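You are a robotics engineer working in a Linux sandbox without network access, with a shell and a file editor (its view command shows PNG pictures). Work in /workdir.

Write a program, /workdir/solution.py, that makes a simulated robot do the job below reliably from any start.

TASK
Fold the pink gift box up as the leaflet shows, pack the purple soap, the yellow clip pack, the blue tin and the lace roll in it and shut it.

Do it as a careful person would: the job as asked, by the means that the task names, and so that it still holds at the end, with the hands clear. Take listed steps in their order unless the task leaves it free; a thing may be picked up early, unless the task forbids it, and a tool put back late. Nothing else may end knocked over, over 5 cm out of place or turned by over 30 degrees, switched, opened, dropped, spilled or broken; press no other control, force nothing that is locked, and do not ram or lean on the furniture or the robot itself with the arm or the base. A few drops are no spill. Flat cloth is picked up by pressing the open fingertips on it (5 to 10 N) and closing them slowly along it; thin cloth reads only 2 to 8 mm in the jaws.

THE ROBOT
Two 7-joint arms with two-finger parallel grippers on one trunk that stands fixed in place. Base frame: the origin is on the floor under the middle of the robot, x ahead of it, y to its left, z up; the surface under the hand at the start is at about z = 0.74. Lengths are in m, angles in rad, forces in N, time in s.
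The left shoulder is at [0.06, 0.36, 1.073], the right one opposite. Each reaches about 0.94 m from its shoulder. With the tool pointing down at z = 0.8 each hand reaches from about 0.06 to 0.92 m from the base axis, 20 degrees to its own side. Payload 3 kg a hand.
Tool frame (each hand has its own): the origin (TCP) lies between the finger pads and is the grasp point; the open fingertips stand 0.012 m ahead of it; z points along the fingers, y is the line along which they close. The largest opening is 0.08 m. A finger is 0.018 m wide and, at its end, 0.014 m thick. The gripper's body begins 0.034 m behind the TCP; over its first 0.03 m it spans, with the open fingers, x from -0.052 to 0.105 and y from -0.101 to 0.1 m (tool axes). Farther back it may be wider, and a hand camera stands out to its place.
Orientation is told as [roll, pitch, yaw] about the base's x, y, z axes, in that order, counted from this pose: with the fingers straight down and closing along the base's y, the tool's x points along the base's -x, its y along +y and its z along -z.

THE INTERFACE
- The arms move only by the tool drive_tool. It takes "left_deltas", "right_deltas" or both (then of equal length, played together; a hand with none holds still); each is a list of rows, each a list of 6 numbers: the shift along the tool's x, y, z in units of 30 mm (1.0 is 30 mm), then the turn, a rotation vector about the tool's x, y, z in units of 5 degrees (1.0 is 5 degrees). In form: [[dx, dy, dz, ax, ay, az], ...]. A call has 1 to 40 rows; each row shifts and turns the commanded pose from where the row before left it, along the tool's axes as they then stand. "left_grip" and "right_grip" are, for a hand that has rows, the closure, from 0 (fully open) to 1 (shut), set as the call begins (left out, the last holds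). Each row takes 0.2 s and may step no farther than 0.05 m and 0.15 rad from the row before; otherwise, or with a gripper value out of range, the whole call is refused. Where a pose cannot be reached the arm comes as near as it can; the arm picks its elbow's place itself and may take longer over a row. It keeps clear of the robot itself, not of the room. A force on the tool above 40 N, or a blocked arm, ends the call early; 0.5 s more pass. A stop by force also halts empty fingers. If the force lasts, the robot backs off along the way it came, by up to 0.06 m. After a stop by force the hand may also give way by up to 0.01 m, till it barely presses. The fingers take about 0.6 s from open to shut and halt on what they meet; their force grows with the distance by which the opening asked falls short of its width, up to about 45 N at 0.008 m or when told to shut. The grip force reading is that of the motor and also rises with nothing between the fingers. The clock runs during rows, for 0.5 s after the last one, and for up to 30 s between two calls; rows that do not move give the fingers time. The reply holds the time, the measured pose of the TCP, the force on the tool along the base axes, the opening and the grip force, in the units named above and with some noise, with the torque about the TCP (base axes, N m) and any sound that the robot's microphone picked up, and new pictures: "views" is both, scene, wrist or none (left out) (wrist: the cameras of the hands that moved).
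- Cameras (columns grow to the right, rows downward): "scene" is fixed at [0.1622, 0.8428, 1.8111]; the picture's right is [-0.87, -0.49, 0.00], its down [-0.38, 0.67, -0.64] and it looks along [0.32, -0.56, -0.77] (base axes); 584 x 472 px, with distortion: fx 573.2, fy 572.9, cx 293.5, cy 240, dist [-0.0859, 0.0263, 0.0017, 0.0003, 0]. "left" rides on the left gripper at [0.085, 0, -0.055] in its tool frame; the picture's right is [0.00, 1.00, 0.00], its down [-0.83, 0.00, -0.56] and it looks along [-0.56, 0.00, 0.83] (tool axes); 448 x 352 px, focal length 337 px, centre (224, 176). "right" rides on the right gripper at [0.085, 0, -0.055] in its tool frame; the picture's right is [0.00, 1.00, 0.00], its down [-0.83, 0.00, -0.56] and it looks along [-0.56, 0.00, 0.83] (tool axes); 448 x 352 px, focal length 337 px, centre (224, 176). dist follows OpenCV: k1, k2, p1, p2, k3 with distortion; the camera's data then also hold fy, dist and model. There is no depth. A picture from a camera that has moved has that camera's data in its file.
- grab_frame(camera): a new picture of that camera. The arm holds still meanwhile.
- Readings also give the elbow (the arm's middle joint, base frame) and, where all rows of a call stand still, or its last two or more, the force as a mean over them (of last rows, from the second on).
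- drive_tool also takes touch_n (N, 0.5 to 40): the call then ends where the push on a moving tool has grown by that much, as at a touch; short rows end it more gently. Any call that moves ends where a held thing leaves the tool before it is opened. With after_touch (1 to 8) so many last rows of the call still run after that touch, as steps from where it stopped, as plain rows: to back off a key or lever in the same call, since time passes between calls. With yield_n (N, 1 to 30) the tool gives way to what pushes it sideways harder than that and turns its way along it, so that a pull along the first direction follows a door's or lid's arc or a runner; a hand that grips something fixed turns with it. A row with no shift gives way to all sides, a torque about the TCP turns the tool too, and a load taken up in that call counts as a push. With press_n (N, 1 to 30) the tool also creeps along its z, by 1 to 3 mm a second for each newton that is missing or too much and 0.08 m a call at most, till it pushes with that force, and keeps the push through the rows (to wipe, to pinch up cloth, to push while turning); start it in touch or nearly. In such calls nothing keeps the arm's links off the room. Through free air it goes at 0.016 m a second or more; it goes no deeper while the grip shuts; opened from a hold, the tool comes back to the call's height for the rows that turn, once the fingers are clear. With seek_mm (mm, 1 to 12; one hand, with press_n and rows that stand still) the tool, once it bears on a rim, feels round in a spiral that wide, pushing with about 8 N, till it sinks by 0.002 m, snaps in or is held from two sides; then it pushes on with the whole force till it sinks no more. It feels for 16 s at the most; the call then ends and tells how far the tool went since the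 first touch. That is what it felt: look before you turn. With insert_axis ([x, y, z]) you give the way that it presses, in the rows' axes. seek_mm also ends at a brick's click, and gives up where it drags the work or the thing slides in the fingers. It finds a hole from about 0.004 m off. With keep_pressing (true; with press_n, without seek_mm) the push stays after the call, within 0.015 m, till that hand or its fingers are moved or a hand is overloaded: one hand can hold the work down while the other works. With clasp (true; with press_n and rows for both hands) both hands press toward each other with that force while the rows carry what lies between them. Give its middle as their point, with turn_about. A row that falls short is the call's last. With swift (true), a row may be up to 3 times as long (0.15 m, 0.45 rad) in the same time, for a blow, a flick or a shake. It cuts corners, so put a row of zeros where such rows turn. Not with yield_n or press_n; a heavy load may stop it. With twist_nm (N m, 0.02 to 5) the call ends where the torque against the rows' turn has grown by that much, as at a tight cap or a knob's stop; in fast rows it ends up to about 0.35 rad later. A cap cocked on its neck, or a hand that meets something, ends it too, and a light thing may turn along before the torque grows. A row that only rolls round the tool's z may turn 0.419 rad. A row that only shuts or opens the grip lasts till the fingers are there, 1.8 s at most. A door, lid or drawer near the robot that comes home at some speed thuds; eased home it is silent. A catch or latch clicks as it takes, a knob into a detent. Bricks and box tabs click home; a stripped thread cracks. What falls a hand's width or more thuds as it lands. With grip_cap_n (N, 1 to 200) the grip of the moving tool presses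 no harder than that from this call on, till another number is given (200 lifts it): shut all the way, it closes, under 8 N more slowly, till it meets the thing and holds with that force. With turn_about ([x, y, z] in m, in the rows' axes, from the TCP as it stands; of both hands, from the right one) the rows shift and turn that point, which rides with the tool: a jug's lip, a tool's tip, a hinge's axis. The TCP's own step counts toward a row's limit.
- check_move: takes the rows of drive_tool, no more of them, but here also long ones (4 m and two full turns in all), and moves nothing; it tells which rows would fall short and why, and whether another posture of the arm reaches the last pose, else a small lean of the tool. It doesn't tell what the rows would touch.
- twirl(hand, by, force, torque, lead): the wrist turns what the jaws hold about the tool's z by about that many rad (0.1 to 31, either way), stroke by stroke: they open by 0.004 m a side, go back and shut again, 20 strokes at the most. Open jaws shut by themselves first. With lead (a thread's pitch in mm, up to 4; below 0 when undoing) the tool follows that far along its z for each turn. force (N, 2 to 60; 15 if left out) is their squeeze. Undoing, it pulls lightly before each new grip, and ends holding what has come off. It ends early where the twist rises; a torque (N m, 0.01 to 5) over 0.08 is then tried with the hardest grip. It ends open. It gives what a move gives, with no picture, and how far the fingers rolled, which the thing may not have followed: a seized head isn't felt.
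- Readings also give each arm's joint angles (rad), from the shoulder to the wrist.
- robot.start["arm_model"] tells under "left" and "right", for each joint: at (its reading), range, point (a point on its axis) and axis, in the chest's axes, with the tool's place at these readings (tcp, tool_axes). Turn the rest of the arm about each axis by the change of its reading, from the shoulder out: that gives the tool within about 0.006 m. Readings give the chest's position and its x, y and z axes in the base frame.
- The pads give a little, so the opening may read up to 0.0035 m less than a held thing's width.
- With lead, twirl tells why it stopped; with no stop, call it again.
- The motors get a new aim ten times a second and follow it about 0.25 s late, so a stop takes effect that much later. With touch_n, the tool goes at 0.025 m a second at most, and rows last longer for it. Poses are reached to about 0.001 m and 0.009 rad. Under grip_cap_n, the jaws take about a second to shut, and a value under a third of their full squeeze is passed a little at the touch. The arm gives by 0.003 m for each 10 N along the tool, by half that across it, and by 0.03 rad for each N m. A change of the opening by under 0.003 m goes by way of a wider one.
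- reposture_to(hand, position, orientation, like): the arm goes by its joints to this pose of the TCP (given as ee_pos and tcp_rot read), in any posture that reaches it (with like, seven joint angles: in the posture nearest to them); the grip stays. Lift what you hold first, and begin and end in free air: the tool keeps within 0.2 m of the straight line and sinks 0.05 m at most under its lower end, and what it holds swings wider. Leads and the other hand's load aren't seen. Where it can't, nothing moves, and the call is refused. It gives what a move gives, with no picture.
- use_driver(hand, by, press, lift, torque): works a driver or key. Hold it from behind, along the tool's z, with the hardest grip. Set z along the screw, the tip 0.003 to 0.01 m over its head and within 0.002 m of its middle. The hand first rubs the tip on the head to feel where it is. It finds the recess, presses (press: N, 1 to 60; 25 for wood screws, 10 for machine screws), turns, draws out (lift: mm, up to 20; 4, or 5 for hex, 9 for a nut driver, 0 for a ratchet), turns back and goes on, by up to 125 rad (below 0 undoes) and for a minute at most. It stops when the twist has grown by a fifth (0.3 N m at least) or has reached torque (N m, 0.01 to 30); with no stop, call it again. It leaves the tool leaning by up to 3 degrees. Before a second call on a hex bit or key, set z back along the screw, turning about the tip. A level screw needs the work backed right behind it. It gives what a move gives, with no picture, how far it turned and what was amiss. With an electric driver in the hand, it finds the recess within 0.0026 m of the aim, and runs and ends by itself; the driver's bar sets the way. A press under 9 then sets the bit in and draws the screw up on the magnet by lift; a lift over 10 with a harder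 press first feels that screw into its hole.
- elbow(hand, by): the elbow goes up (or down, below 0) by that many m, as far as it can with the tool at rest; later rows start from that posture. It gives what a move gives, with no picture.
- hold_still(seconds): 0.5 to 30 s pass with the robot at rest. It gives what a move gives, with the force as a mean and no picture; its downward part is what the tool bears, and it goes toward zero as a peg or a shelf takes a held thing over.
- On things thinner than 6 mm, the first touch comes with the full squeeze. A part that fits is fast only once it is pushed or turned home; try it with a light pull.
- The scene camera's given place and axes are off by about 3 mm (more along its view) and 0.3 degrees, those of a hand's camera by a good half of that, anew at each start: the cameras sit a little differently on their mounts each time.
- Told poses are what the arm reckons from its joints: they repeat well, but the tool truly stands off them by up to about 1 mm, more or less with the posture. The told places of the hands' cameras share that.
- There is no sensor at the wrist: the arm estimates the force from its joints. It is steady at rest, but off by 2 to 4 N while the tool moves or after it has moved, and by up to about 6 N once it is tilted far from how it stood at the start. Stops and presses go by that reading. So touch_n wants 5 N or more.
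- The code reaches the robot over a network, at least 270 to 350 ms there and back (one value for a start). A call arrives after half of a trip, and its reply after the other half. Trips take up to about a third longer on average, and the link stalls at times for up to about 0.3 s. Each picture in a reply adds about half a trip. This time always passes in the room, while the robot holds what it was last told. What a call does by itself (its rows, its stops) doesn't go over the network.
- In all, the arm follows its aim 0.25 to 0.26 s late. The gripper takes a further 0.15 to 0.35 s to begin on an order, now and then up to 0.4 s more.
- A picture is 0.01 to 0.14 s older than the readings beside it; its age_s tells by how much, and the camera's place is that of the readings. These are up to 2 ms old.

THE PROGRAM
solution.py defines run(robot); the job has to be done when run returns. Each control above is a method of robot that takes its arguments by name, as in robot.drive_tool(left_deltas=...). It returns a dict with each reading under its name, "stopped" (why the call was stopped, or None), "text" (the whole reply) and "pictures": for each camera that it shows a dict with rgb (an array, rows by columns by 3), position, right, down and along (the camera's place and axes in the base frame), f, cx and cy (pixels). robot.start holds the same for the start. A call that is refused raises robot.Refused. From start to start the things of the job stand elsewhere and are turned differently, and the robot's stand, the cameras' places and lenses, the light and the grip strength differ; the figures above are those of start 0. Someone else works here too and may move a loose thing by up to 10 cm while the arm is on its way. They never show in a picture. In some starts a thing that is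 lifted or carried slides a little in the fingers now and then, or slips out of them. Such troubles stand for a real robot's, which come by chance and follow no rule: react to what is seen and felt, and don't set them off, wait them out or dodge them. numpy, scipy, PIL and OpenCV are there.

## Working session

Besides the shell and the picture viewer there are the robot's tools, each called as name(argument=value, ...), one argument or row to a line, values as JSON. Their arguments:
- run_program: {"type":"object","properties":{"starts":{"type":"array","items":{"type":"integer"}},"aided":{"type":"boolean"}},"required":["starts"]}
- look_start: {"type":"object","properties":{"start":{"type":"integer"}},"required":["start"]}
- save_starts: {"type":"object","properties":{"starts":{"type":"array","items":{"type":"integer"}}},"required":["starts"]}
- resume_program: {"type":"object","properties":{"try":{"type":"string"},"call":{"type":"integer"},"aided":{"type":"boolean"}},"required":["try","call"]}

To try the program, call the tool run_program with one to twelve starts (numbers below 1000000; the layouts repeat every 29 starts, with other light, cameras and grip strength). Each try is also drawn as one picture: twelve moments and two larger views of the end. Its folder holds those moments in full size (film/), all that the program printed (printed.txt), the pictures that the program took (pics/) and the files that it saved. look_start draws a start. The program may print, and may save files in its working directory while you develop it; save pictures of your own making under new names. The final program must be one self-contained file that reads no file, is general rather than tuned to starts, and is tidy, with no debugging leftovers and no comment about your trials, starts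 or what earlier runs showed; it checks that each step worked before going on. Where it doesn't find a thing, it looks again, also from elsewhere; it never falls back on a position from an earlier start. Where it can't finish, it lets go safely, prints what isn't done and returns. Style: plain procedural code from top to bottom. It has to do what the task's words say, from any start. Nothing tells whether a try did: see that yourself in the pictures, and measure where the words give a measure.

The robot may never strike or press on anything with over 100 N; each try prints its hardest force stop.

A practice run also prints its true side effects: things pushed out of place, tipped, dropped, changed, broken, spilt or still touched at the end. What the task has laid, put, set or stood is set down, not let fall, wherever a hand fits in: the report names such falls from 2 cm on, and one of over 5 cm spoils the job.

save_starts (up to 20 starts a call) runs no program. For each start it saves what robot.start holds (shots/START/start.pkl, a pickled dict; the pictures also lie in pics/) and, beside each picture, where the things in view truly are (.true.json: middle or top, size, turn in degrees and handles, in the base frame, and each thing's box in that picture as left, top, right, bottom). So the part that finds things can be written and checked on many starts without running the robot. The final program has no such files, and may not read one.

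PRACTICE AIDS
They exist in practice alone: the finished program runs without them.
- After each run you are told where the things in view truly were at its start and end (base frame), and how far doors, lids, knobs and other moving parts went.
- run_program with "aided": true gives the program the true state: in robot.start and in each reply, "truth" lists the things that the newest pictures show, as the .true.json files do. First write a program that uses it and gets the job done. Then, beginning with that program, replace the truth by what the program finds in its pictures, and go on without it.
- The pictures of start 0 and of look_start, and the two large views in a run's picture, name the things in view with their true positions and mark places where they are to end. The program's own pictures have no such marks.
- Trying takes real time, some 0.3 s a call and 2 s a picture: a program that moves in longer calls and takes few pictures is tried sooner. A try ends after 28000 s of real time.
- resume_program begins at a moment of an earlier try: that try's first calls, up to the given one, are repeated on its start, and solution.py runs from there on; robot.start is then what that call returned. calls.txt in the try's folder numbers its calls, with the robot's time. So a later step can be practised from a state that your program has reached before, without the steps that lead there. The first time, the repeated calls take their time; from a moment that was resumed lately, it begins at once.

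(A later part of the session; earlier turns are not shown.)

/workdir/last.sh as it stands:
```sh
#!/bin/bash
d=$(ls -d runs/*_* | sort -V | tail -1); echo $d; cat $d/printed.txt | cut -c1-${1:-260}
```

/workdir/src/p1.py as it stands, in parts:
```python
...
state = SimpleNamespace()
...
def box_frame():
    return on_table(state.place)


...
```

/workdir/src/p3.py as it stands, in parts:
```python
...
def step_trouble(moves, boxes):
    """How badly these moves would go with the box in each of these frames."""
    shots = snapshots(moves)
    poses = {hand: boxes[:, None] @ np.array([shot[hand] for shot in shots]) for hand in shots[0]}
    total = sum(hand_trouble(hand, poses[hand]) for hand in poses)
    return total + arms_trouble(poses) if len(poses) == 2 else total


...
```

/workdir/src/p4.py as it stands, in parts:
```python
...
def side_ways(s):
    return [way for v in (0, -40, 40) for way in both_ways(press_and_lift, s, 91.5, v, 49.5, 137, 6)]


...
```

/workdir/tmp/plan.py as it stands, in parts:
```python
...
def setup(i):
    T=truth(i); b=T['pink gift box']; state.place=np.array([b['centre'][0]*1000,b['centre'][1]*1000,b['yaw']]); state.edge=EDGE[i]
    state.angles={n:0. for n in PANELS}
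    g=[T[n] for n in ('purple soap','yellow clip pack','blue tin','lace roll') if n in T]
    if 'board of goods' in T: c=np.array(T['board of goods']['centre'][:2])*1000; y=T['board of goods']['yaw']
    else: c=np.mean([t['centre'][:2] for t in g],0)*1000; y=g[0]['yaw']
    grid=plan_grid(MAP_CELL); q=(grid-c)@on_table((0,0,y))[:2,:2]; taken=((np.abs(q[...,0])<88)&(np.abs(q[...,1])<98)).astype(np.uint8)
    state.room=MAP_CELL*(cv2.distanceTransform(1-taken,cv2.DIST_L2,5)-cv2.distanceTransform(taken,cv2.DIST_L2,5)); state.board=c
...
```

```bash
cd /workdir && cat src/dbg.py tmp/last.sh tmp/plan.py; ls runs | tail -20
```

```text
# ======== development only
import pickle, os, time as _time, json as _json
np.set_printoptions(precision=1, suppress=True, linewidth=220)
CFG = _json.loads('''@CFG@''')
_D = SimpleNamespace(calls=0, T={}, new=[], done=[], log=None, n=0, t0=_time.time())
_TN = {'left wing': 'left lid wing', 'right wing': 'right lid wing', 'flap': 'lid flap'}
def _ab(n): return ''.join(w[0] for w in n.split()).upper() if n != 'flap' else 'LF'
def _note(r):
    tr = r.get('truth')
    if tr:
        tr = tr['things'] if isinstance(tr, dict) else tr
        _D.new = [t['name'] for t in tr]; _D.T.update({t['name']: t for t in tr})
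def _true():
    b = _D.T.get('pink gift box') if 'pink gift box' in _D.new else None
    an = {n: _D.T['pink gift box ' + _TN.get(n, n)]['now'] for n in PANELS if 'pink gift box ' + _TN.get(n, n) in _D.new}
    return (np.array([b['centre'][0] * 1000, b['centre'][1] * 1000, b['yaw']]) if b else None), an
class _Robot:
    def __init__(s, r): s.r = r; s.Refused = r.Refused; s.start = r.start
    def __getattr__(s, name):
        def call(*a, **k):
            t0 = _time.time()
            try: r = getattr(s.r, name)(*a, **k)
            except s.Refused as e: _say('REFUSED', name, e); raise
            _D.calls += 1; _note(r)
            if name == 'check_move': print(_D.calls, 'CHECK', f'{_time.time()-t0:.1f}s', len(k['left_deltas']), r['text'][:CFG.get('chk', 160)].replace('\n', ' / '), file=_D.log, flush=True)
            if name in ('drive_tool', 'hold_still'):
                B = np.linalg.inv(box_frame()); keep = state.reply; state.reply = r
                t = f"{_D.calls} t={r['time']:.0f}"
                for h in HANDS:
                    if h + '_deltas' in k or name == 'hold_still':
                        t += f" {h[0]}{fingertip(B @ tool_pose(h))} F{np.round(B[:3, :3] @ np.array(r[h + '_wrist_force'])).astype(int)} o{opening(h):.0f}"
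                state.reply = keep
                if r['stopped']: t += ' STOP ' + str(r['stopped'])[:200]
                t += ''.join(' ' + l[:200] for l in r['text'].split('\n') if 'heard' in l or 'short' in l)
                if name == 'drive_tool' and CFG.get('peek') and _D.step in CFG['peek'] and k.get('views') != 'wrist':
                    cam = CFG.get('cam', 'scene'); cam = [h for h in HANDS if h + '_deltas' in k][-1] if cam == 'own' else cam
                    _note(s.r.grab_frame(camera=cam)); _D.calls += 1; p, an = _true()
                    t += ' | ' + ' '.join(f'{_ab(n)}={a:.0f}' for n, a in an.items() if n in CFG.get('show', PANELS) and abs(a) > 0.6)
                    if p is not None: t += f" box{apply(B, (*p[:2], 740))[:2]} {wrap(p[2] - state.place[2]):.0f}"
                print(t, file=_D.log, flush=True)
            return r
        return call
def _say(*a):
    print(*a); print(*a, file=_D.log, flush=True)
_new_views = new_views
def new_views():
    _D.n += 1
    keep = {k: v for k, v in vars(state).items() if k not in ('robot', 'room')}
    if CFG.get('save', 1): pickle.dump(dict(state=keep, step=_D.step, calls=_D.calls), open(f'v{_D.n:03d}.pkl', 'wb'))
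    _D.views = _new_views()
    return _D.views
def _report(tag):
    p, an = _true()
    t = f"{tag} v{_D.n} c{_D.calls} t={state.reply['time']:.0f} at[{state.place[0]:.0f},{state.place[1]:.0f},{state.place[2]:.0f}] mm={mismatch(_D.views):.3f}"
    if p is not None: t += f" err[{state.place[0]-p[0]:.1f},{state.place[1]-p[1]:.1f},{wrap(state.place[2]-p[2]):.1f}]"
    for n in PANELS:
        if n == _D.step or (n in an and abs(an[n] - state.angles[n]) > 4) or (_D.step == 'front wall' and n in ('wall top', 'inner wall')) or (_D.step == 'shut' and n in ('lid', 'back wall', 'flap', 'left wing', 'right wing')):
            t += f" {_ab(n)}={state.angles[n]:.0f}/{an[n]:.0f}" if n in an else f" {_ab(n)}={state.angles[n]:.0f}"
    _say(t)
_look = look
def look(*a, **k):
    try: _look(*a, **k)
    finally:
        _report('  look'); pickle.dump(dict(state={k: v for k, v in vars(state).items() if k != 'robot'}, done=_D.done, calls=_D.calls, n=_D.n), open(f'ck_{_D.calls}.pkl', 'wb'))
_find = find
def find(name):
    l = _find(name); t = _D.T.get(name); sp, ins = in_box(l.place)
    _say(f"  find v{_D.n} c{_D.calls} L{l.level:.0f} " + (f"in{sp} y{wrap(2*(l.place[2]-state.place[2]))/2*(not GOODS[name].round):.0f}" if ins else f"{l.place}") + (f" err{l.place[:2] - np.array(t['centre'][:2]) * 1000}" if t else ''))
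    if ins: _report('   box')
    return l
_carry_to = carry_to
def carry_to(t):
    _say('  carry', np.array(t)); _carry_to(t)
def _step(fn, name):
    def wrapped(*a, **k):
        n = name(*a)
        if n in _D.done: return
        _D.step = n
        pickle.dump(dict(state={k: v for k, v in vars(state).items() if k != 'robot'}, done=_D.done, calls=_D.calls, n=_D.n), open(f'ck_{_D.calls}.pkl', 'wb'))
        if CFG.get('until') == n: raise SystemExit
        _say(f'{n} (call {_D.calls}, real {_time.time()-_D.t0:.0f})')
        out = fn(*a, **k); _D.done.append(n)
        if n == 'survey': _report(f'  edge {state.edge}')
        return out
    return wrapped
survey = _step(survey, lambda: 'survey')
crease = _step(crease, lambda p, *a: p)
lock_front_wall = _step(lock_front_wall, lambda *a: 'front wall')
if 'pack' in globals(): pack = _step(pack, lambda n, *a: n)
_pack_goods = pack_goods
def pack_goods():
    if 'purple soap' not in _D.done: _pack_goods()
if 'shut_box' in globals(): shut_box = _step(shut_box, lambda *a: 'shut')
TRIES = CFG.get('tries', TRIES)
_begin = begin
def begin(robot):
    _D.log = open('log.txt', 'w'); _D.step = ''
    _begin(_Robot(robot)); _note(robot.start)
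    if CFG.get('resume'):
        c = pickle.load(open(CFG['resume'], 'rb'))
        vars(state).update(c['state']); _D.done = c['done'] + CFG.get('done', []); _D.calls = c['calls']; _D.n = c['n']
#!/bin/bash
# last.sh PATTERN [lines] : log of the newest run from that step on
sed -n "/^$1/,\$p" $(ls -d /workdir/runs/*/ | tail -1)log.txt | cut -c1-${3:-220} | tail -${2:-40}
import sys,pickle,glob,time,json
exec(''.join(open(f'/workdir/src/{p}.py').read() for p in ('p1','p2','p3','p4','p5')))
sys.path.insert(0,'/workdir/tmp'); from lay import truth
np.set_printoptions(precision=0,suppress=True,linewidth=200)
EDGE={0:300,1:300,2:300,3:250,4:250,5:400,6:250,7:400,8:250,9:350,10:300,11:300,12:250,13:350,14:300,15:350,16:300,17:350,18:300,19:250,20:250,21:350,22:400,23:350,24:350,25:300,26:300,27:300,28:250}
def setup(i):
    T=truth(i); b=T['pink gift box']; state.place=np.array([b['centre'][0]*1000,b['centre'][1]*1000,b['yaw']]); state.edge=EDGE[i]
    state.angles={n:0. for n in PANELS}
    g=[T[n] for n in ('purple soap','yellow clip pack','blue tin','lace roll') if n in T]
    if 'board of goods' in T: c=np.array(T['board of goods']['centre'][:2])*1000; y=T['board of goods']['yaw']
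    else: c=np.mean([t['centre'][:2] for t in g],0)*1000; y=g[0]['yaw']
    grid=plan_grid(MAP_CELL); q=(grid-c)@on_table((0,0,y))[:2,:2]; taken=((np.abs(q[...,0])<88)&(np.abs(q[...,1])<98)).astype(np.uint8)
    state.room=MAP_CELL*(cv2.distanceTransform(1-taken,cv2.DIST_L2,5)-cv2.distanceTransform(taken,cv2.DIST_L2,5)); state.board=c
log=[]
def perform(moves,**k): pass
def drive(*a,**k): pass
def look(*a): pass
def rehearse(*a): return True
_carry=carry_to
def carry_to(t):
    state.place=np.array(t,float); log.append(f'[{t[0]-state.edge:.0f},{t[1]:.0f},{t[2]:.0f}]')
def crease(panel,ways,later,expected,good):
    choose_way([ways]+later); log.append(f"{''.join(w[0] for w in panel.split())}:{ranked(ways,state.place)[0][0]+box_trouble(box_frame()[None])[0]:.0f}"); state.angles[panel]=expected
def lock_front_wall(ways):
    crease('front wall',ways,[],90,0); state.angles.update({'wall top':80,'inner wall':99})
if __name__=='__main__':
  for i in (map(int,sys.argv[1:]) if sys.argv[1:] else range(29)):
    setup(i); state.creased=[]; log=[]; state.margin=14; t=time.time(); fold_box()
    state.margin=54; crease('p',packing_ways(),[shutting_ways()],0,0); T=truth(i)
    state.lying={n:SimpleNamespace(place=np.array([*np.array(T[n]['centre'][:2])*1000,T[n]['yaw']]),level=8) for n in GOODS if n in T}
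    for n in list(state.lying):
        w=min(80,GOODS[n].across+18); h,g,y=best_grip(n,state.lying[n],w); state.room,keep=state.room*0+999,state.room
        log.append(f"{h[0]}{hand_trouble(h,g[None,None])[0]:.0f}/{clash([g],w,n):.0f}"); state.room=keep; del state.lying[n]
    state.margin=0; crease('s',shutting_ways(),[],0,0)
    print(i,state.edge,' '.join(log),f'{time.time()-t:.0f}s')
061_start13
062_start13
063_start13
064_start13
065_start13
066_start13
067_start13
068_start13
069_start14
069_start20
069_start6
069_start7
070_start13
071_start13
072_start13
073_start13
074_start1
074_start14
074_start17
074_start7
```

```bash
cd /workdir && cut -c1-230 runs/074_start14/log.txt | head -60; echo ------; cut -c1-230 runs/074_start17/log.txt | head -40; echo -----; cut -c1-230 runs/074_start1/log.txt | head -50
```

```text
survey (call 0, real 0)
1 t=5 l[ 20.4 310.1 400.2] F[1 0 0] o80 r[  19.8 -469.9  349.9] F[0 2 0] o80
2 t=10 l[ 36.9 220.4 220.1] F[ 1 -1  0] o80 r[ -37.3 -112.1  219.5] F[-1  1  0] o80
3 t=15 l[-25.8 213.6 250. ] F[1 0 1] o80 r[-92.1 -79.6 249.4] F[-1  0  0] o80
  edge 302.0 v3 c3 t=15 at[483,289,13] mm=0.000 err[0.2,-0.1,-0.5]
left side (call 3, real 14)
4 CHECK 0.6s 13 every row is in reach
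7 t=28 l[ 43.1 -40.4  78.1] F[1 0 1] o3 r[-166.1  -40.1   75.1] F[-1  0  0] o4
8 t=30 l[ 43.8 -40.1  13.3] F[1 1 0] o3
9 t=33 l[ 44.2 -40.3   6.1] F[-10   3  30] o3
10 t=35 r[-156.3  -40.3    6.8] F[0 1 0] o4
11 t=38 r[-156.4  -39.7    0.5] F[-1  0  4] o4
12 t=42 r[-147.2  -39.6    0.6] F[-7 -1  5] o4
13 t=48 r[-135.4  -40.4   28.2] F[0 1 0] o4
14 t=51 r[-155.2  -40.2    2.2] F[0 1 0] o4
15 t=57 r[-71.9 -40.   27.7] F[ 0  0 -1] o4
16 t=64 l[ 47.1 -41.2   6. ] F[-1  1 27] o3 r[-71.1 -40.3  27.8] F[0 0 0] o4
17 t=66 r[-134.9  -40.1   73.3] F[-1  0 -1] o4
18 t=68 l[ 43.3 -39.6  77.3] F[ 1  0 -1] o3
19 t=73 l[ 43.1 219.7 219.4] F[0 0 0] o80 r[ -29.9 -112.1  220.2] F[-1  0  0] o80
  look v5 c19 t=73 at[486,289,12] mm=0.000 err[-0.0,-0.2,0.4] LS=-1/0
22 t=82 l[ 43.4 -39.9  78.2] F[0 0 0] o5 r[-166.1  -39.9   75.4] F[-1  0  0] o4
23 t=84 l[ 43.9 -40.2  13.1] F[2 0 0] o5
24 t=87 l[ 44.3 -40.5   5.8] F[-10   4  30] o5
25 t=89 r[-156.7  -40.     7.1] F[0 0 1] o4
26 t=92 r[-156.6  -39.5    0.4] F[-1  1  3] o4
27 t=97 r[-147.   -39.7    0.7] F[-7 -1  4] o4
28 t=103 r[-135.2  -39.9   28.5] F[-1  0  0] o4
29 t=105 r[-155.2  -39.4    3.1] F[-2  0  0] o4
30 t=111 r[-72.1 -39.7  27.6] F[0 0 0] o4
31 t=118 l[ 47.1 -41.2   5.9] F[-2  2 26] o5 r[-72.2 -39.7  27.7] F[0 0 0] o4
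32 t=121 r[-134.4  -39.6   73.4] F[-1  0  0] o4
33 t=122 l[ 43.  -40.   77.6] F[ 1  0 -1] o5
34 t=129 l[ 43.2 220.1 219.8] F[1 0 0] o80 r[ -30.5 -111.7  220.3] F[-1 -1  0] o80
  look v7 c34 t=129 at[489,289,12] mm=0.000 err[0.0,0.1,0.3] LS=-1/0
37 t=138 l[ 43.6 -39.4  77.6] F[1 1 0] o4 r[-165.6  -40.1   74.8] F[ 0  1 -1] o3
38 t=140 l[ 43.5 -39.8  12.6] F[1 1 0] o4
39 t=143 l[ 44.2 -40.4   5.9] F[-11   4  31] o4
40 t=145 r[-156.4  -39.9    6. ] F[-2  0 -1] o3
41 t=148 r[-156.2  -40.     0.5] F[-2 -1  4] o3
42 t=153 r[-146.7  -39.5    0.8] F[-6 -1  3] o3
43 t=158 r[-135.   -39.7   28.1] F[-1  0  0] o3
44 t=161 r[-155.8  -39.7    3.3] F[0 0 0] o3
45 t=167 r[-71.7 -40.3  28.1] F[ 0 -1  0] o3
46 t=174 l[ 47.2 -41.2   6.2] F[-4  1 29] o4 r[-71.7 -40.1  28.3] F[ 0 -1  0] o3
47 t=176 r[-134.6  -40.2   73.7] F[-1  0  0] o3
48 t=178 l[ 43.5 -38.8  77.2] F[-1  1  1] o4
49 t=183 l[ 42.7 220.  219.7] F[ 0 -1  1] o80 r[ -30.1 -111.6  220.1] F[-1  0  0] o80
  look v9 c49 t=183 at[492,289,12] mm=0.000 err[0.2,-0.2,0.3] LS=-1/-0
------
survey (call 0, real 0)
1 t=5 l[ 20.3 309.7 399.7] F[1 0 0] o80 r[  19.7 -469.7  349.6] F[-1  0  1] o80
2 t=10 l[ 39.7 219.4 220. ] F[ 0 -1  0] o80 r[ -39.4 -112.   219.1] F[-2 -3 -1] o80
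3 t=15 l[-42.6 218.2 250.3] F[ 0  0 -1] o80 r[-112.6  -74.   249.7] F[ 0 -1  0] o80
  edge 352.0 v3 c3 t=15 at[631,222,13] mm=0.000 err[0.2,-0.6,0.2]
left side (call 3, real 13)
4 CHECK 0.9s 13 right hand would fall short: row 9 (row 9: the arm would meet the other arm; short by 0.006 m and 0.0 rad; another posture of the arm reaches the last pose)
5 CHECK 1.2s 13 every row is in reach
8 t=27 l[43.2  0.6 77.5] F[ 0  0 -1] o5 r[-166.    -0.    74.8] F[-1 -2  0] o3
9 t=29 l[43.8  0.5 13.7] F[-1 -2  1] o5
10 t=32 l[44.8  0.2  7.2] F[-10   4  29] o5
11 t=34 r[-156.2    0.4    6.4] F[-1 -2  0] o3
12 t=37 r[-156.9    0.4    0.4] F[-3 -1  2] o3
13 t=42 r[-146.7    0.2    0.5] F[-7 -3  2] o3
14 t=47 r[-135.3    0.1   28.4] F[-1 -2 -2] o3
15 t=50 r[-155.7   -0.1    2.9] F[-1  0  2] o3
16 t=53 r[-128.8    0.2   30.4] F[-1 -2  0] o3 right hand out of reach, approached as far as the arm can: row 10 (row 10: the arm would meet the other arm; short by 0.004 m and 0.0 rad)
17 t=57 l[ 61.1   0.1 178.1] F[ 0  0 -1] o5 r[-129.    -0.6  189.5] F[-1 -2 -1] o3
18 t=63 l[ 38.6 218.7 209. ] F[ 0 -1 -1] o80 r[ -38.5 -111.5  219.7] F[-2 -1  0] o80
  look v5 c18 t=63 at[635,223,13] mm=0.000 err[0.1,-0.3,0.2] LS=-1/0
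19 CHECK 1.2s 12 every row is in reach
22 t=72 l[ 43.5 -39.7  78.1] F[ 0 -1 -1] o4 r[-165.5  -39.9   74.7] F[-1 -1  1] o5
23 t=74 l[ 43.8 -40.3  13.3] F[ 1 -1 -1] o4
24 t=77 l[ 45.  -40.8   7.7] F[-9  3 26] o4
25 t=80 r[-156.4  -39.4    6.7] F[ 0 -3  1] o5
26 t=82 r[-156.8  -39.6    0.3] F[-4 -4  5] o5
27 t=87 r[-146.1  -39.4    0.7] F[-9 -2  4] o5
28 t=93 r[-134.9  -39.5   27.9] F[-1 -4  0] o5
29 t=95 r[-155.6  -39.9    3.1] F[-2 -2  0] o5
30 t=101 r[-71.4 -40.5  27.2] F[-1 -2  1] o5
31 t=108 l[ 47.8 -41.4   7.7] F[-2  1 23] o4 r[-71.3 -40.5  27.4] F[ 0 -2  0] o5
32 t=110 r[-134.9  -40.2   72.7] F[-2 -2 -1] o5
33 t=112 l[ 42.8 -39.5  77.6] F[1 0 1] o4
34 t=117 l[ 36.6 221.1 219.8] F[ 1 -2 -1] o80 r[ -40.8 -109.5  220.4] F[-1  0  0] o80
  look v7 c34 t=117 at[638,222,13] mm=0.000 err[0.3,-0.5,0.0] LS=-1/0
35 CHECK 1.4s 12 every row is in reach
38 t=127 l[ 43.5 -39.8  77.7] F[ 0  0 -1] o4 r[-165.6  -39.7   74.9] F[ 0 -1  1] o4
39 t=129 l[ 43.7 -40.1  13.2] F[ 0 -1  0] o4
40 t=132 l[ 45.4 -40.7   7.6] F[-9  4 28] o4
41 t=134 r[-156.1  -40.1    6.5] F[-1 -1  1] o4
-----
survey (call 0, real 0)
1 t=5 l[ 20.4 309.9 399.3] F[-1  0  0] o80 r[  19.9 -470.1  349.7] F[ 0  1 -1] o80
2 t=9 l[-56.2 214.9 219.5] F[0 0 0] o80 r[  56.5 -107.   219.6] F[ 0 -1  1] o80
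3 t=14 l[-106.   175.6  249.8] F[1 0 0] o80 r[  -7.5 -107.8  249.9] F[ 0  2 -1] o80
  edge 300.0 v3 c3 t=14 at[549,64,-19] mm=0.000 err[-0.1,-0.5,-0.4]
left side (call 3, real 14)
4 CHECK 1.2s 13 every row is in reach
7 t=26 l[-166.5  -39.7   74.8] F[ 0 -1  1] o4 r[ 43.7 -40.2  77.5] F[-1  1  0] o4
8 t=28 r[ 43.2 -39.5  13.2] F[0 1 1] o4
9 t=31 r[ 44.2 -39.3   5.5] F[-6 -7 25] o4
10 t=33 l[-156.3  -40.     6.2] F[0 0 0] o4
11 t=36 l[-156.5  -40.5    0.3] F[-1  2  4] o4
12 t=40 l[-147.3  -40.1    0.1] F[-7  2  7] o4
13 t=46 l[-135.7  -40.3   27.9] F[ 0  1 -2] o4
14 t=49 l[-155.7  -40.     2.7] F[-1  0  0] o4
15 t=55 l[-72.  -40.1  27.7] F[0 0 0] o4
16 t=62 l[-72.  -40.   27.7] F[1 1 0] o4 r[ 47.2 -37.7   5.7] F[ 1 -1 21] o4
17 t=64 l[-135.2  -40.    73.5] F[ 1  0 -1] o4
18 t=65 r[ 43.  -40.3  77.8] F[-1  1 -2] o4
19 t=70 l[-49.5 213.8 220.4] F[0 1 0] o80 r[  62.4 -106.5  219.4] F[ 0  1 -1] o80
  look v5 c19 t=70 at[552,64,-19] mm=0.000 err[0.1,-0.2,-0.3] LS=4
20 CHECK 0.7s 12 every row is in reach
23 t=80 l[-165.9  -40.    74.9] F[0 1 1] o5 r[ 43.4 -39.9  78.2] F[0 0 2] o4
24 t=82 r[ 43.9 -39.6  12.8] F[-1  2  2] o4
25 t=85 r[ 44.3 -39.    5.6] F[-5 -5 27] o4
26 t=87 l[-156.2  -40.3    6.6] F[1 1 1] o5
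27 t=90 l[-156.5  -40.5    0.4] F[-2  0  6] o5
28 t=95 l[-146.9  -40.4    0.5] F[-8  2  5] o5
29 t=101 l[-136.9  -39.5   27.4] F[-6  2  0] o5
30 t=103 l[-154.9  -40.3    2.5] F[0 0 0] o5
31 t=109 l[-71.9 -40.2  28.6] F[-2  1  3] o5
32 t=116 l[-71.9 -40.2  28.4] F[-2  1  2] o5 r[ 47.2 -37.6   5.6] F[ 1  1 22] o4
33 t=118 l[-135.   -39.9   73.7] F[ 0  1 -1] o5
34 t=120 r[ 43.1 -40.   78. ] F[0 1 0] o4
35 t=126 l[-49.7 214.2 220.7] F[0 2 0] o80 r[  63.2 -106.9  219.8] F[-1  1 -1] o80
  look v7 c35 t=126 at[555,64,-19] mm=0.000 err[-0.6,0.0,-0.3] LS=77
right side (call 35, real 119)
36 CHECK 2.0s 12 every row is in reach
39 t=135 l[-43.2 -40.   78.1] F[ 0  0 -1] o5 r[165.6 -40.   74.9] F[ 1  0 -1] o3
40 t=138 l[-43.  -40.3  12.4] F[1 1 0] o5
41 t=140 l[-43.5 -40.2   5.8] F[-3  6 29] o5
42 t=142 r[155.2 -40.1   5.8] F[1 2 0] o3
43 t=145 r[155.2 -40.    0.2] F[-1  0  5] o4
44 t=150 r[149.3 -40.7   1.4] F[9 4 0] o3
45 t=156 r[134.  -40.2  27.5] F[0 1 0] o3
46 t=158 r[154.6 -40.2   2.9] F[0 0 2] o3
47 t=164 r[ 71.  -39.8  28.6] F[2 2 6] o3
48 t=171 l[-44.1 -41.3   5.8] F[-3  4 28] o5 r[ 70.9 -39.8  28.5] F[2 3 5] o3
49 t=173 r[133.4 -40.1  72.6] F[-1  1  1] o3
50 t=175 l[-43.9 -40.2  77.3] F[0 2 1] o5
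```

```bash
cd /workdir && cut -c1-230 runs/058_start13/log.txt | head -40; echo ------; cut -c1-230 runs/068_start13/log.txt | head -70; cat runs/074_start14/printed.txt | head -20; ls runs/074_start14
```

```text
survey (call 0, real 0)
1 t=5 l[ 20.2 309.8 399.7] F[-1 -2  0] o80 r[  20.1 -470.6  350.3] F[2 1 0] o80
2 t=10 l[-56.9 214.3 219.2] F[0 0 1] o80 r[  56.6 -106.6  220.1] F[0 1 1] o80
3 t=15 l[-106.5  175.4  249.4] F[1 0 0] o80 r[  -6.6 -108.   249.6] F[0 1 0] o80
  edge 350.0 v3 c3 t=15 at[500,159,-20] mm=0.000 err[-0.4,-0.7,0.5]
right side (call 3, real 9)
4 t=23 l[-60.6 -40.9  73.9] F[1 1 0] o4 r[165.9 -40.9  73.8] F[0 2 0] o4
5 t=25 l[-60.5 -41.3   7.2] F[-1  1  0] o4
6 t=26 l[-60.6 -41.1   3. ] F[-6  2 21] o4
7 t=28 r[161.3 -41.1   7.2] F[2 1 0] o4
8 t=29 r[158.3 -40.8   0.4] F[3 1 6] o4
9 t=32 r[149.6 -41.3   0.5] F[8 3 0] o4
10 t=38 r[139.4 -42.   31.2] F[13 -1  4] o4
11 t=40 r[154.9 -40.8   1.8] F[ 0  1 -2] o4
12 t=46 r[ 72.5 -40.6  31.6] F[5 1 2] o4
13 t=53 l[-60.3 -41.5   3. ] F[-5  1 23] o4 r[ 72.1 -40.6  31.2] F[5 1 1] o4
14 t=55 r[133.9 -41.5  74.1] F[2 1 0] o4
15 t=56 l[-61.  -39.8  73. ] F[ 2  0 -1] o4
16 t=61 l[-63.3 213.4 218.7] F[ 2 -1  0] o80 r[  50.5 -106.9  219.3] F[2 1 1] o80
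  look v5 c16 t=61 at[500,158,-20] mm=0.000 err[-0.3,-1.5,0.3] RS=80/80
left side (call 16, real 44)
  carry [ 566.  120. -110.]
17 t=70 l[107.2  -1.6  86.6] F[1 0 0] o40 r[ 120.3 -486.6  259. ] F[-1 -1  1] o80
18 t=72 l[95.8 -1.8 26. ] F[ 0  2 -1] o40
19 t=74 l[95.9 -1.6 25.7] F[ 0  2 -1] o3
20 t=82 l[  74.1 -112.1   26.1] F[ 2  1 -1] o3
21 t=83 l[98.1 -0.7 26.2] F[-1  2 -1] o30
22 t=85 l[107.3  -0.3  77.3] F[0 2 0] o30
23 t=90 l[-164.5   -4.1  218.6] F[-1  2  1] o80 r[154.3 112.3 218.9] F[0 1 0] o80
  look v7 c23 t=90 at[566,117,-110] mm=0.000 err[-0.6,-0.0,0.0] LS=0/0
24 t=94 l[-164.5  -39.7   73. ] F[ 0  1 -1] o3 r[ 61.  -40.7  74. ] F[1 1 0] o4
25 t=96 r[ 61.  -39.3   7.8] F[-2  2  0] o4
26 t=98 r[ 60.7 -39.5   3.1] F[ 4 -2 18] o4
27 t=99 l[-160.4  -39.8    7.4] F[0 1 1] o3
28 t=100 l[-157.2  -39.3    0.5] F[-3 -2  9] o3
29 t=103 l[-150.8  -40.4    0.6] F[-14   0   0] o3
30 t=109 l[-137.8  -39.4   31. ] F[-16  -1   8] o3
31 t=111 l[-154.1  -40.3    1.6] F[-1  0  2] o3
32 t=117 l[-71.9 -40.   31.6] F[-5  2  3] o3
33 t=124 l[-71.5 -40.1  31.2] F[-4  2  2] o3 r[ 60.8 -38.6   3.2] F[ 4  0 17] o4
------
left wing (call 179, real 3)
180 CHECK 0.6s 12 every row is in reach
183 t=521 l[-153.1  192.2   74.7] F[1 0 1] o4 r[ 43.7 192.2  77.8] F[-1  1 -1] o4
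184 t=523 r[ 43.6 191.9  12.4] F[ 0  2 -1] o4
185 t=526 r[ 43.6 192.5   6. ] F[-1 -4 20] o4
186 t=528 l[-143.3  191.4    6.1] F[2 2 0] o4
187 t=531 l[-143.3  191.4    0.4] F[0 2 4] o4
188 t=535 l[-136.   192.2    0.5] F[-11  -1   6] o4
189 t=541 l[-127.6  192.3   23.4] F[-9  1  3] o4
190 t=543 l[-142.7  192.6    3.3] F[-1  1  0] o4
191 t=548 l[-93.7 191.4  30.8] F[-2  1  0] o4
192 t=550 l[-93.7 191.4  30.8] F[-2  1  0] o4 r[ 46.1 194.5   5.9] F[ 2  0 20] o4
193 t=552 l[-130.3  192.6   73.2] F[2 1 0] o4
194 t=553 r[ 43.9 191.2  77. ] F[0 2 1] o4
195 t=558 l[-145.4  190.7  220.6] F[0 0 0] o80 r[150.   21.7 219.2] F[0 2 1] o80
  look v31 c195 t=558 at[472,19,-60] mm=0.000 err[-0.9,-0.7,0.0] WT=69/82 IW=70/97 LW=48/49
flap (call 195, real 43)
196 CHECK 0.9s 13 every row is in reach
199 t=567 l[-45.4 305.8  79.8] F[2 0 0] o4 r[ -0.3 154.2  83.9] F[1 2 1] o60
200 t=569 r[ -0.2 153.8  14. ] F[1 0 2] o60
201 t=572 r[ -0.7 154.5   6.6] F[ 2 -6 23] o60
202 t=574 l[-44.7 295.3   6. ] F[0 1 0] o4
203 t=577 l[-44.8 294.7   0.4] F[ 1 -1  3] o4
204 t=582 l[-46.2 289.2   1.2] F[ 1 14  0] o4
205 t=587 l[-46.5 279.9  27. ] F[ 1 11  2] o4
206 t=589 l[-45.3 294.4   2.9] F[ 1  1 -1] o4
207 t=597 l[-45.3 202.2  10.9] F[0 6 6] o4
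208 t=606 l[-45.3 202.2  10.9] F[0 6 6] o4 r[ -1.  154.2   6.4] F[ 2 -6 22] o60
209 t=609 l[-45.7 258.9  73.4] F[1 1 1] o4
210 t=610 r[  0.3 154.3  83.5] F[1 1 0] o60
211 t=616 l[-145.   171.1  220. ] F[1 0 0] o80 r[149.5   0.8 220.4] F[-1  0 -1] o80
  look v33 c211 t=616 at[472,18,-59] mm=0.000 err[-0.5,-1.5,0.5] WT=69/82 IW=69/97 LF=103/103
back wall (call 211, real 95)
212 CHECK 0.8s 13 every row is in reach
  carry [482.  40. -50.]
215 t=625 l[-92.4  -0.   90.4] F[ 0  0 -1] o40 r[ 297.6 -201.5  260. ] F[ 1  2 -1] o80
216 t=627 l[-92.2  -0.2  28.3] F[2 0 0] o40
217 t=629 l[-92.2  -0.2  28.3] F[1 0 0] o3
218 t=634 l[-104.1    4.1   28.1] F[0 0 1] o3
219 t=636 l[-91.6   0.1  28.1] F[ 0  0 -1] o30
220 t=637 l[-92.4  -0.   79.8] F[0 0 0] o30
221 t=643 l[-128.2  194.9  220.2] F[ 0  1 -1] o80 r[131.8 -23.8 219.2] F[-1  1 -2] o80
  look v35 c221 t=643 at[483,40,-50] mm=0.000 err[-0.1,-0.8,0.2] WT=66/82 IW=69/97 BW=-1
222 CHECK 0.9s 13 every row is in reach
225 t=652 l[-99.7 217.6  79.3] F[ 3 -1  1] o60 r[ 91.1 -66.2  79.8] F[ 3  1 -1] o40
226 t=654 l[-99.  186.9  22.1] F[2 1 1] o60 r[ 91.6 -29.9  27.8] F[-1 -1  1] o40
227 t=656 l[-81.6 183.2  29.3] F[10 -9 17] o3 r[ 90.2 -27.   28.4] F[-5  9  0] o3
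228 t=662 l[-87.9  46.5 122.5] F[-2  1  1] o2
229 t=670 l[-87.6  45.7 121.6] F[-2  0  0] o2 r[ 91.9 -30.5  27.5] F[ 2 -1  1] o3
230 t=674 l[-86.9 129.4 103.1] F[ 2 -2 -2] o2
231 t=676 l[-99.5 130.9 102.8] F[1 0 0] o60 r[ 91.8 -29.9  27.5] F[ 1  0 -1] o34
232 t=677 l[-99.2 109.  164.9] F[ 0  1 -2] o60 r[ 91.6 -66.2  79.8] F[2 1 0] o34
233 t=682 l[-127.9  172.4  218.8] F[ 2 -1  0] o80 r[131.5 -46.2 219.7] F[ 2  3 -2] o80
  look v37 c233 t=682 at[475,31,-50] mm=0.000 err[-0.2,-1.6,-0.2] WT=69/82 IW=69/97 BW=35
survey (call 0, real 0)
  edge 302.0 v3 c3 t=15 at[483,289,13] mm=0.000 err[0.2,-0.1,-0.5]
left side (call 3, real 14)
  look v5 c19 t=73 at[486,289,12] mm=0.000 err[-0.0,-0.2,0.4] LS=-1/0
  look v7 c34 t=129 at[489,289,12] mm=0.000 err[0.0,0.1,0.3] LS=-1/0
  look v9 c49 t=183 at[492,289,12] mm=0.000 err[0.2,-0.2,0.3] LS=-1/-0
Not done: the left side could not be folded
calls.txt
ck_0.pkl
ck_19.pkl
ck_3.pkl
ck_34.pkl
ck_49.pkl
film
film.png
log.txt
pics
printed.txt
solution.py
v001.pkl
v002.pkl
v003.pkl
v004.pkl
v005.pkl
v006.pkl
v007.pkl
v008.pkl
v009.pkl
```

```bash
cd /workdir && cat tmp/lay.py | head -30; cat > tmp/first.py <<'EOF'
import sys; sys.argv=sys.argv[:1]
exec(open('/workdir/tmp/plan.py').read().split("if __name__")[0])
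for i in range(29):
    setup(i); state.margin=14
    out=[]
    for s in (1,-1):
        w=side_ways(s); t=[step_trouble(m,box_frame()[None])[0] for m in w]
        out.append(' '.join(f'{x:4.0f}' for x in t))
    print(i,state.edge,state.place,state.board,' | '.join(out))
EOF
python3 tmp/first.py; ls -la --time-style=full-iso runs/074_start*/log.txt runs/074_start*/ck_0.pkl
```

```text
import json,glob,numpy as np,pickle
def truth(i):
    T={}
    for f in glob.glob(f'shots/{i}/pics/*.true.json'):
        d=json.load(open(f))
        for t in (d if isinstance(d,list) else d['things']): T[t['name']]=t
    return T
if __name__=='__main__':
  for i in range(29):
    T=truth(i); b=T.get('pink gift box'); g=T.get('board of goods'); l=T.get('box leaflet')
    s=f"{i:2d} box {b['centre'][0]:.2f} {b['centre'][1]:.2f} {b['yaw']:5.0f}" if b else f'{i} none'
    if g:
        a=np.radians(g['yaw']);R=np.array([[np.cos(a),-np.sin(a)],[np.sin(a),np.cos(a)]])
        c=np.array([[x,y] for x in(-.085,.085) for y in(-.095,.095)])@R.T+g['centre'][:2]
        s+=f" | board {g['centre'][0]:.2f} {g['centre'][1]:.2f} {g['yaw']:5.0f} x {c[:,0].min():.2f}..{c[:,0].max():.2f} ymax {c[:,1].max():.2f}"
    if l: s+=f" | leaflet {l['centre'][0]:.2f} {l['centre'][1]:.2f} {l['yaw']} foot {l['centre'][0]-.0965:.2f}"
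    r=pickle.load(open(f'shots/{i}/start.pkl','rb'))
    s+=f" | chest {r['chest position'][2]:.3f}"
    print(s)
0 300 [490. 182. -12.] [ 681. -122.]  137   31  120    0  155   63 |   50  135   42  124   92  153
1 300 [549.  64. -19.] [ 716. -260.]  131   -2  124   -3  146   28 |   -4  129   -4  114   -3  144
2 300 [ 531.   86. -102.] [ 682. -226.]  880   -6  857   -7  920   -4 |   -5  927   -6  888   -4  965
3 250 [552.  88.  32.] [ 555. -315.]    1  235   44  286   -3  225 |  167   -4  176   -3  161   -4
4 250 [569. 196.  85.] [ 604. -157.]   -3 1053   -2 1090   -4 1016 | 1007   -4 1047   -2  968   -5
5 400 [618. 111. -26.] [ 700. -204.]  229   65  213   32  248   98 |   32  185   -2  169   66  204
6 250 [417.  19. -61.] [ 433. -288.]  763   -9  771   26  790   -8 |   11  765   36  745   -7  795
7 400 [581. 207.   1.] [ 617. -103.]  114  161   99  145  129  180 |  111  112   93   97  131  127
8 250 [422. 190. -63.] [500. -99.]  868   28  825   43  896    0 |   56  877   88  834   23  938
9 350 [546. 177. 119.] [ 506. -142.]   -5  955   -3 1012   -6  897 |  916   -4  973   -3  874   -5
10 300 [468. 231. -75.] [ 507. -199.]  983   -6  921   -6 1035   -5 |   -6 1033   12  977   -5 1078
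11 300 [506. 131. -24.] [ 414. -248.]  163   -4  146   -5  181   15 |   19  162   13  145   21  180
12 250 [436. 156. -88.] [ 610. -127.]  869   -8  833  -10  907   -7 |   -8  910    4  863   -7  954
13 350 [500. 160. -20.] [ 597. -180.]  159    4  141   -4  176   38 |   51  172   57  168   54  176
14 300 [483. 289.  13.] [684. -48.]   97  189   81  162  115  222 |  201   99  156   78  249  126
15 350 [602. 225. -49.] [623. -54.]  940   40  929   48  999   81 |   40  968   -1  908   81 1027
16 300 [454. 184. 162.] [ 568. -204.]  123  191  104  186  138  197 |  152   13  171   42  134    5
17 350 [631. 223.  13.] [ 558. -200.]  115  308  135  318  107  300 |  220   80  210   68  231   93
18 300 [616.  93.  82.] [ 570. -187.]   -2 1035   -1 1074   -4  995 | 1024   27 1059   23  988   32
19 250 [415.  99. -78.] [ 460. -265.]  848   -9  805   -2  886   -8 |    8  849   41  806   -8  889
20 250 [507. 323.  51.] [ 468. -152.]   -1  401   -1  410    5  394 |  335   -3  344   -2  335    2
21 350 [608.  79.  28.] [ 510. -261.]   -0  268    9  276   -1  262 |  203   -2  211   -1  198   -2
22 400 [644. 156. -30.] [ 603. -193.]  281   99  253   64  349  134 |   71  236   35  211  108  290
23 350 [647.  82.  82.] [ 527. -256.]   -1 1062    0 1102   -3 1023 | 1023   -2 1067   -0  981   -3
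24 350 [532. 219. 179.] [ 698. -238.]   94  118  137  135   49  102 |  120  116  137  144  104   90
25 300 [451. 180. -32.] [ 501. -134.]  206   12  184   15  234    5 |   94  722  140  739   73  742
26 300 [519. 229.  -6.] [ 496. -141.]  140  100  123   71  158  131 |  104  138   61  121  143  156
27 300 [516. 239. -86.] [ 524. -113.] 1015   -5  972   -6 1057   -3 |   -4 1061   -6 1021   -3 1100
28 250 [472. 167. -99.] [ 585. -116.]  869   -7  829   -8  909   -6 |   -7  923   -8  886   -5  959
-rw-r--r-- 1 agent agent 1781644 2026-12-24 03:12:45.687004611 +0000 runs/074_start1/ck_0.pkl
-rw-r--r-- 1 agent agent   11432 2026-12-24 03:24:04.196593063 +0000 runs/074_start1/log.txt
-rw-r--r-- 1 agent agent 1781674 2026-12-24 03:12:51.713550652 +0000 runs/074_start14/ck_0.pkl
-rw-r--r-- 1 agent agent    2702 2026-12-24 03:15:44.760571997 +0000 runs/074_start14/log.txt
-rw-r--r-- 1 agent agent 1781638 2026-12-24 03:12:52.267022687 +0000 runs/074_start17/ck_0.pkl
-rw-r--r-- 1 agent agent    3043 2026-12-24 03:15:33.528571524 +0000 runs/074_start17/log.txt
-rw-r--r-- 1 agent agent 1781627 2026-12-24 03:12:47.153768720 +0000 runs/074_start7/ck_0.pkl
-rw-r--r-- 1 agent agent    1435 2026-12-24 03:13:33.328566454 +0000 runs/074_start7/log.txt
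```

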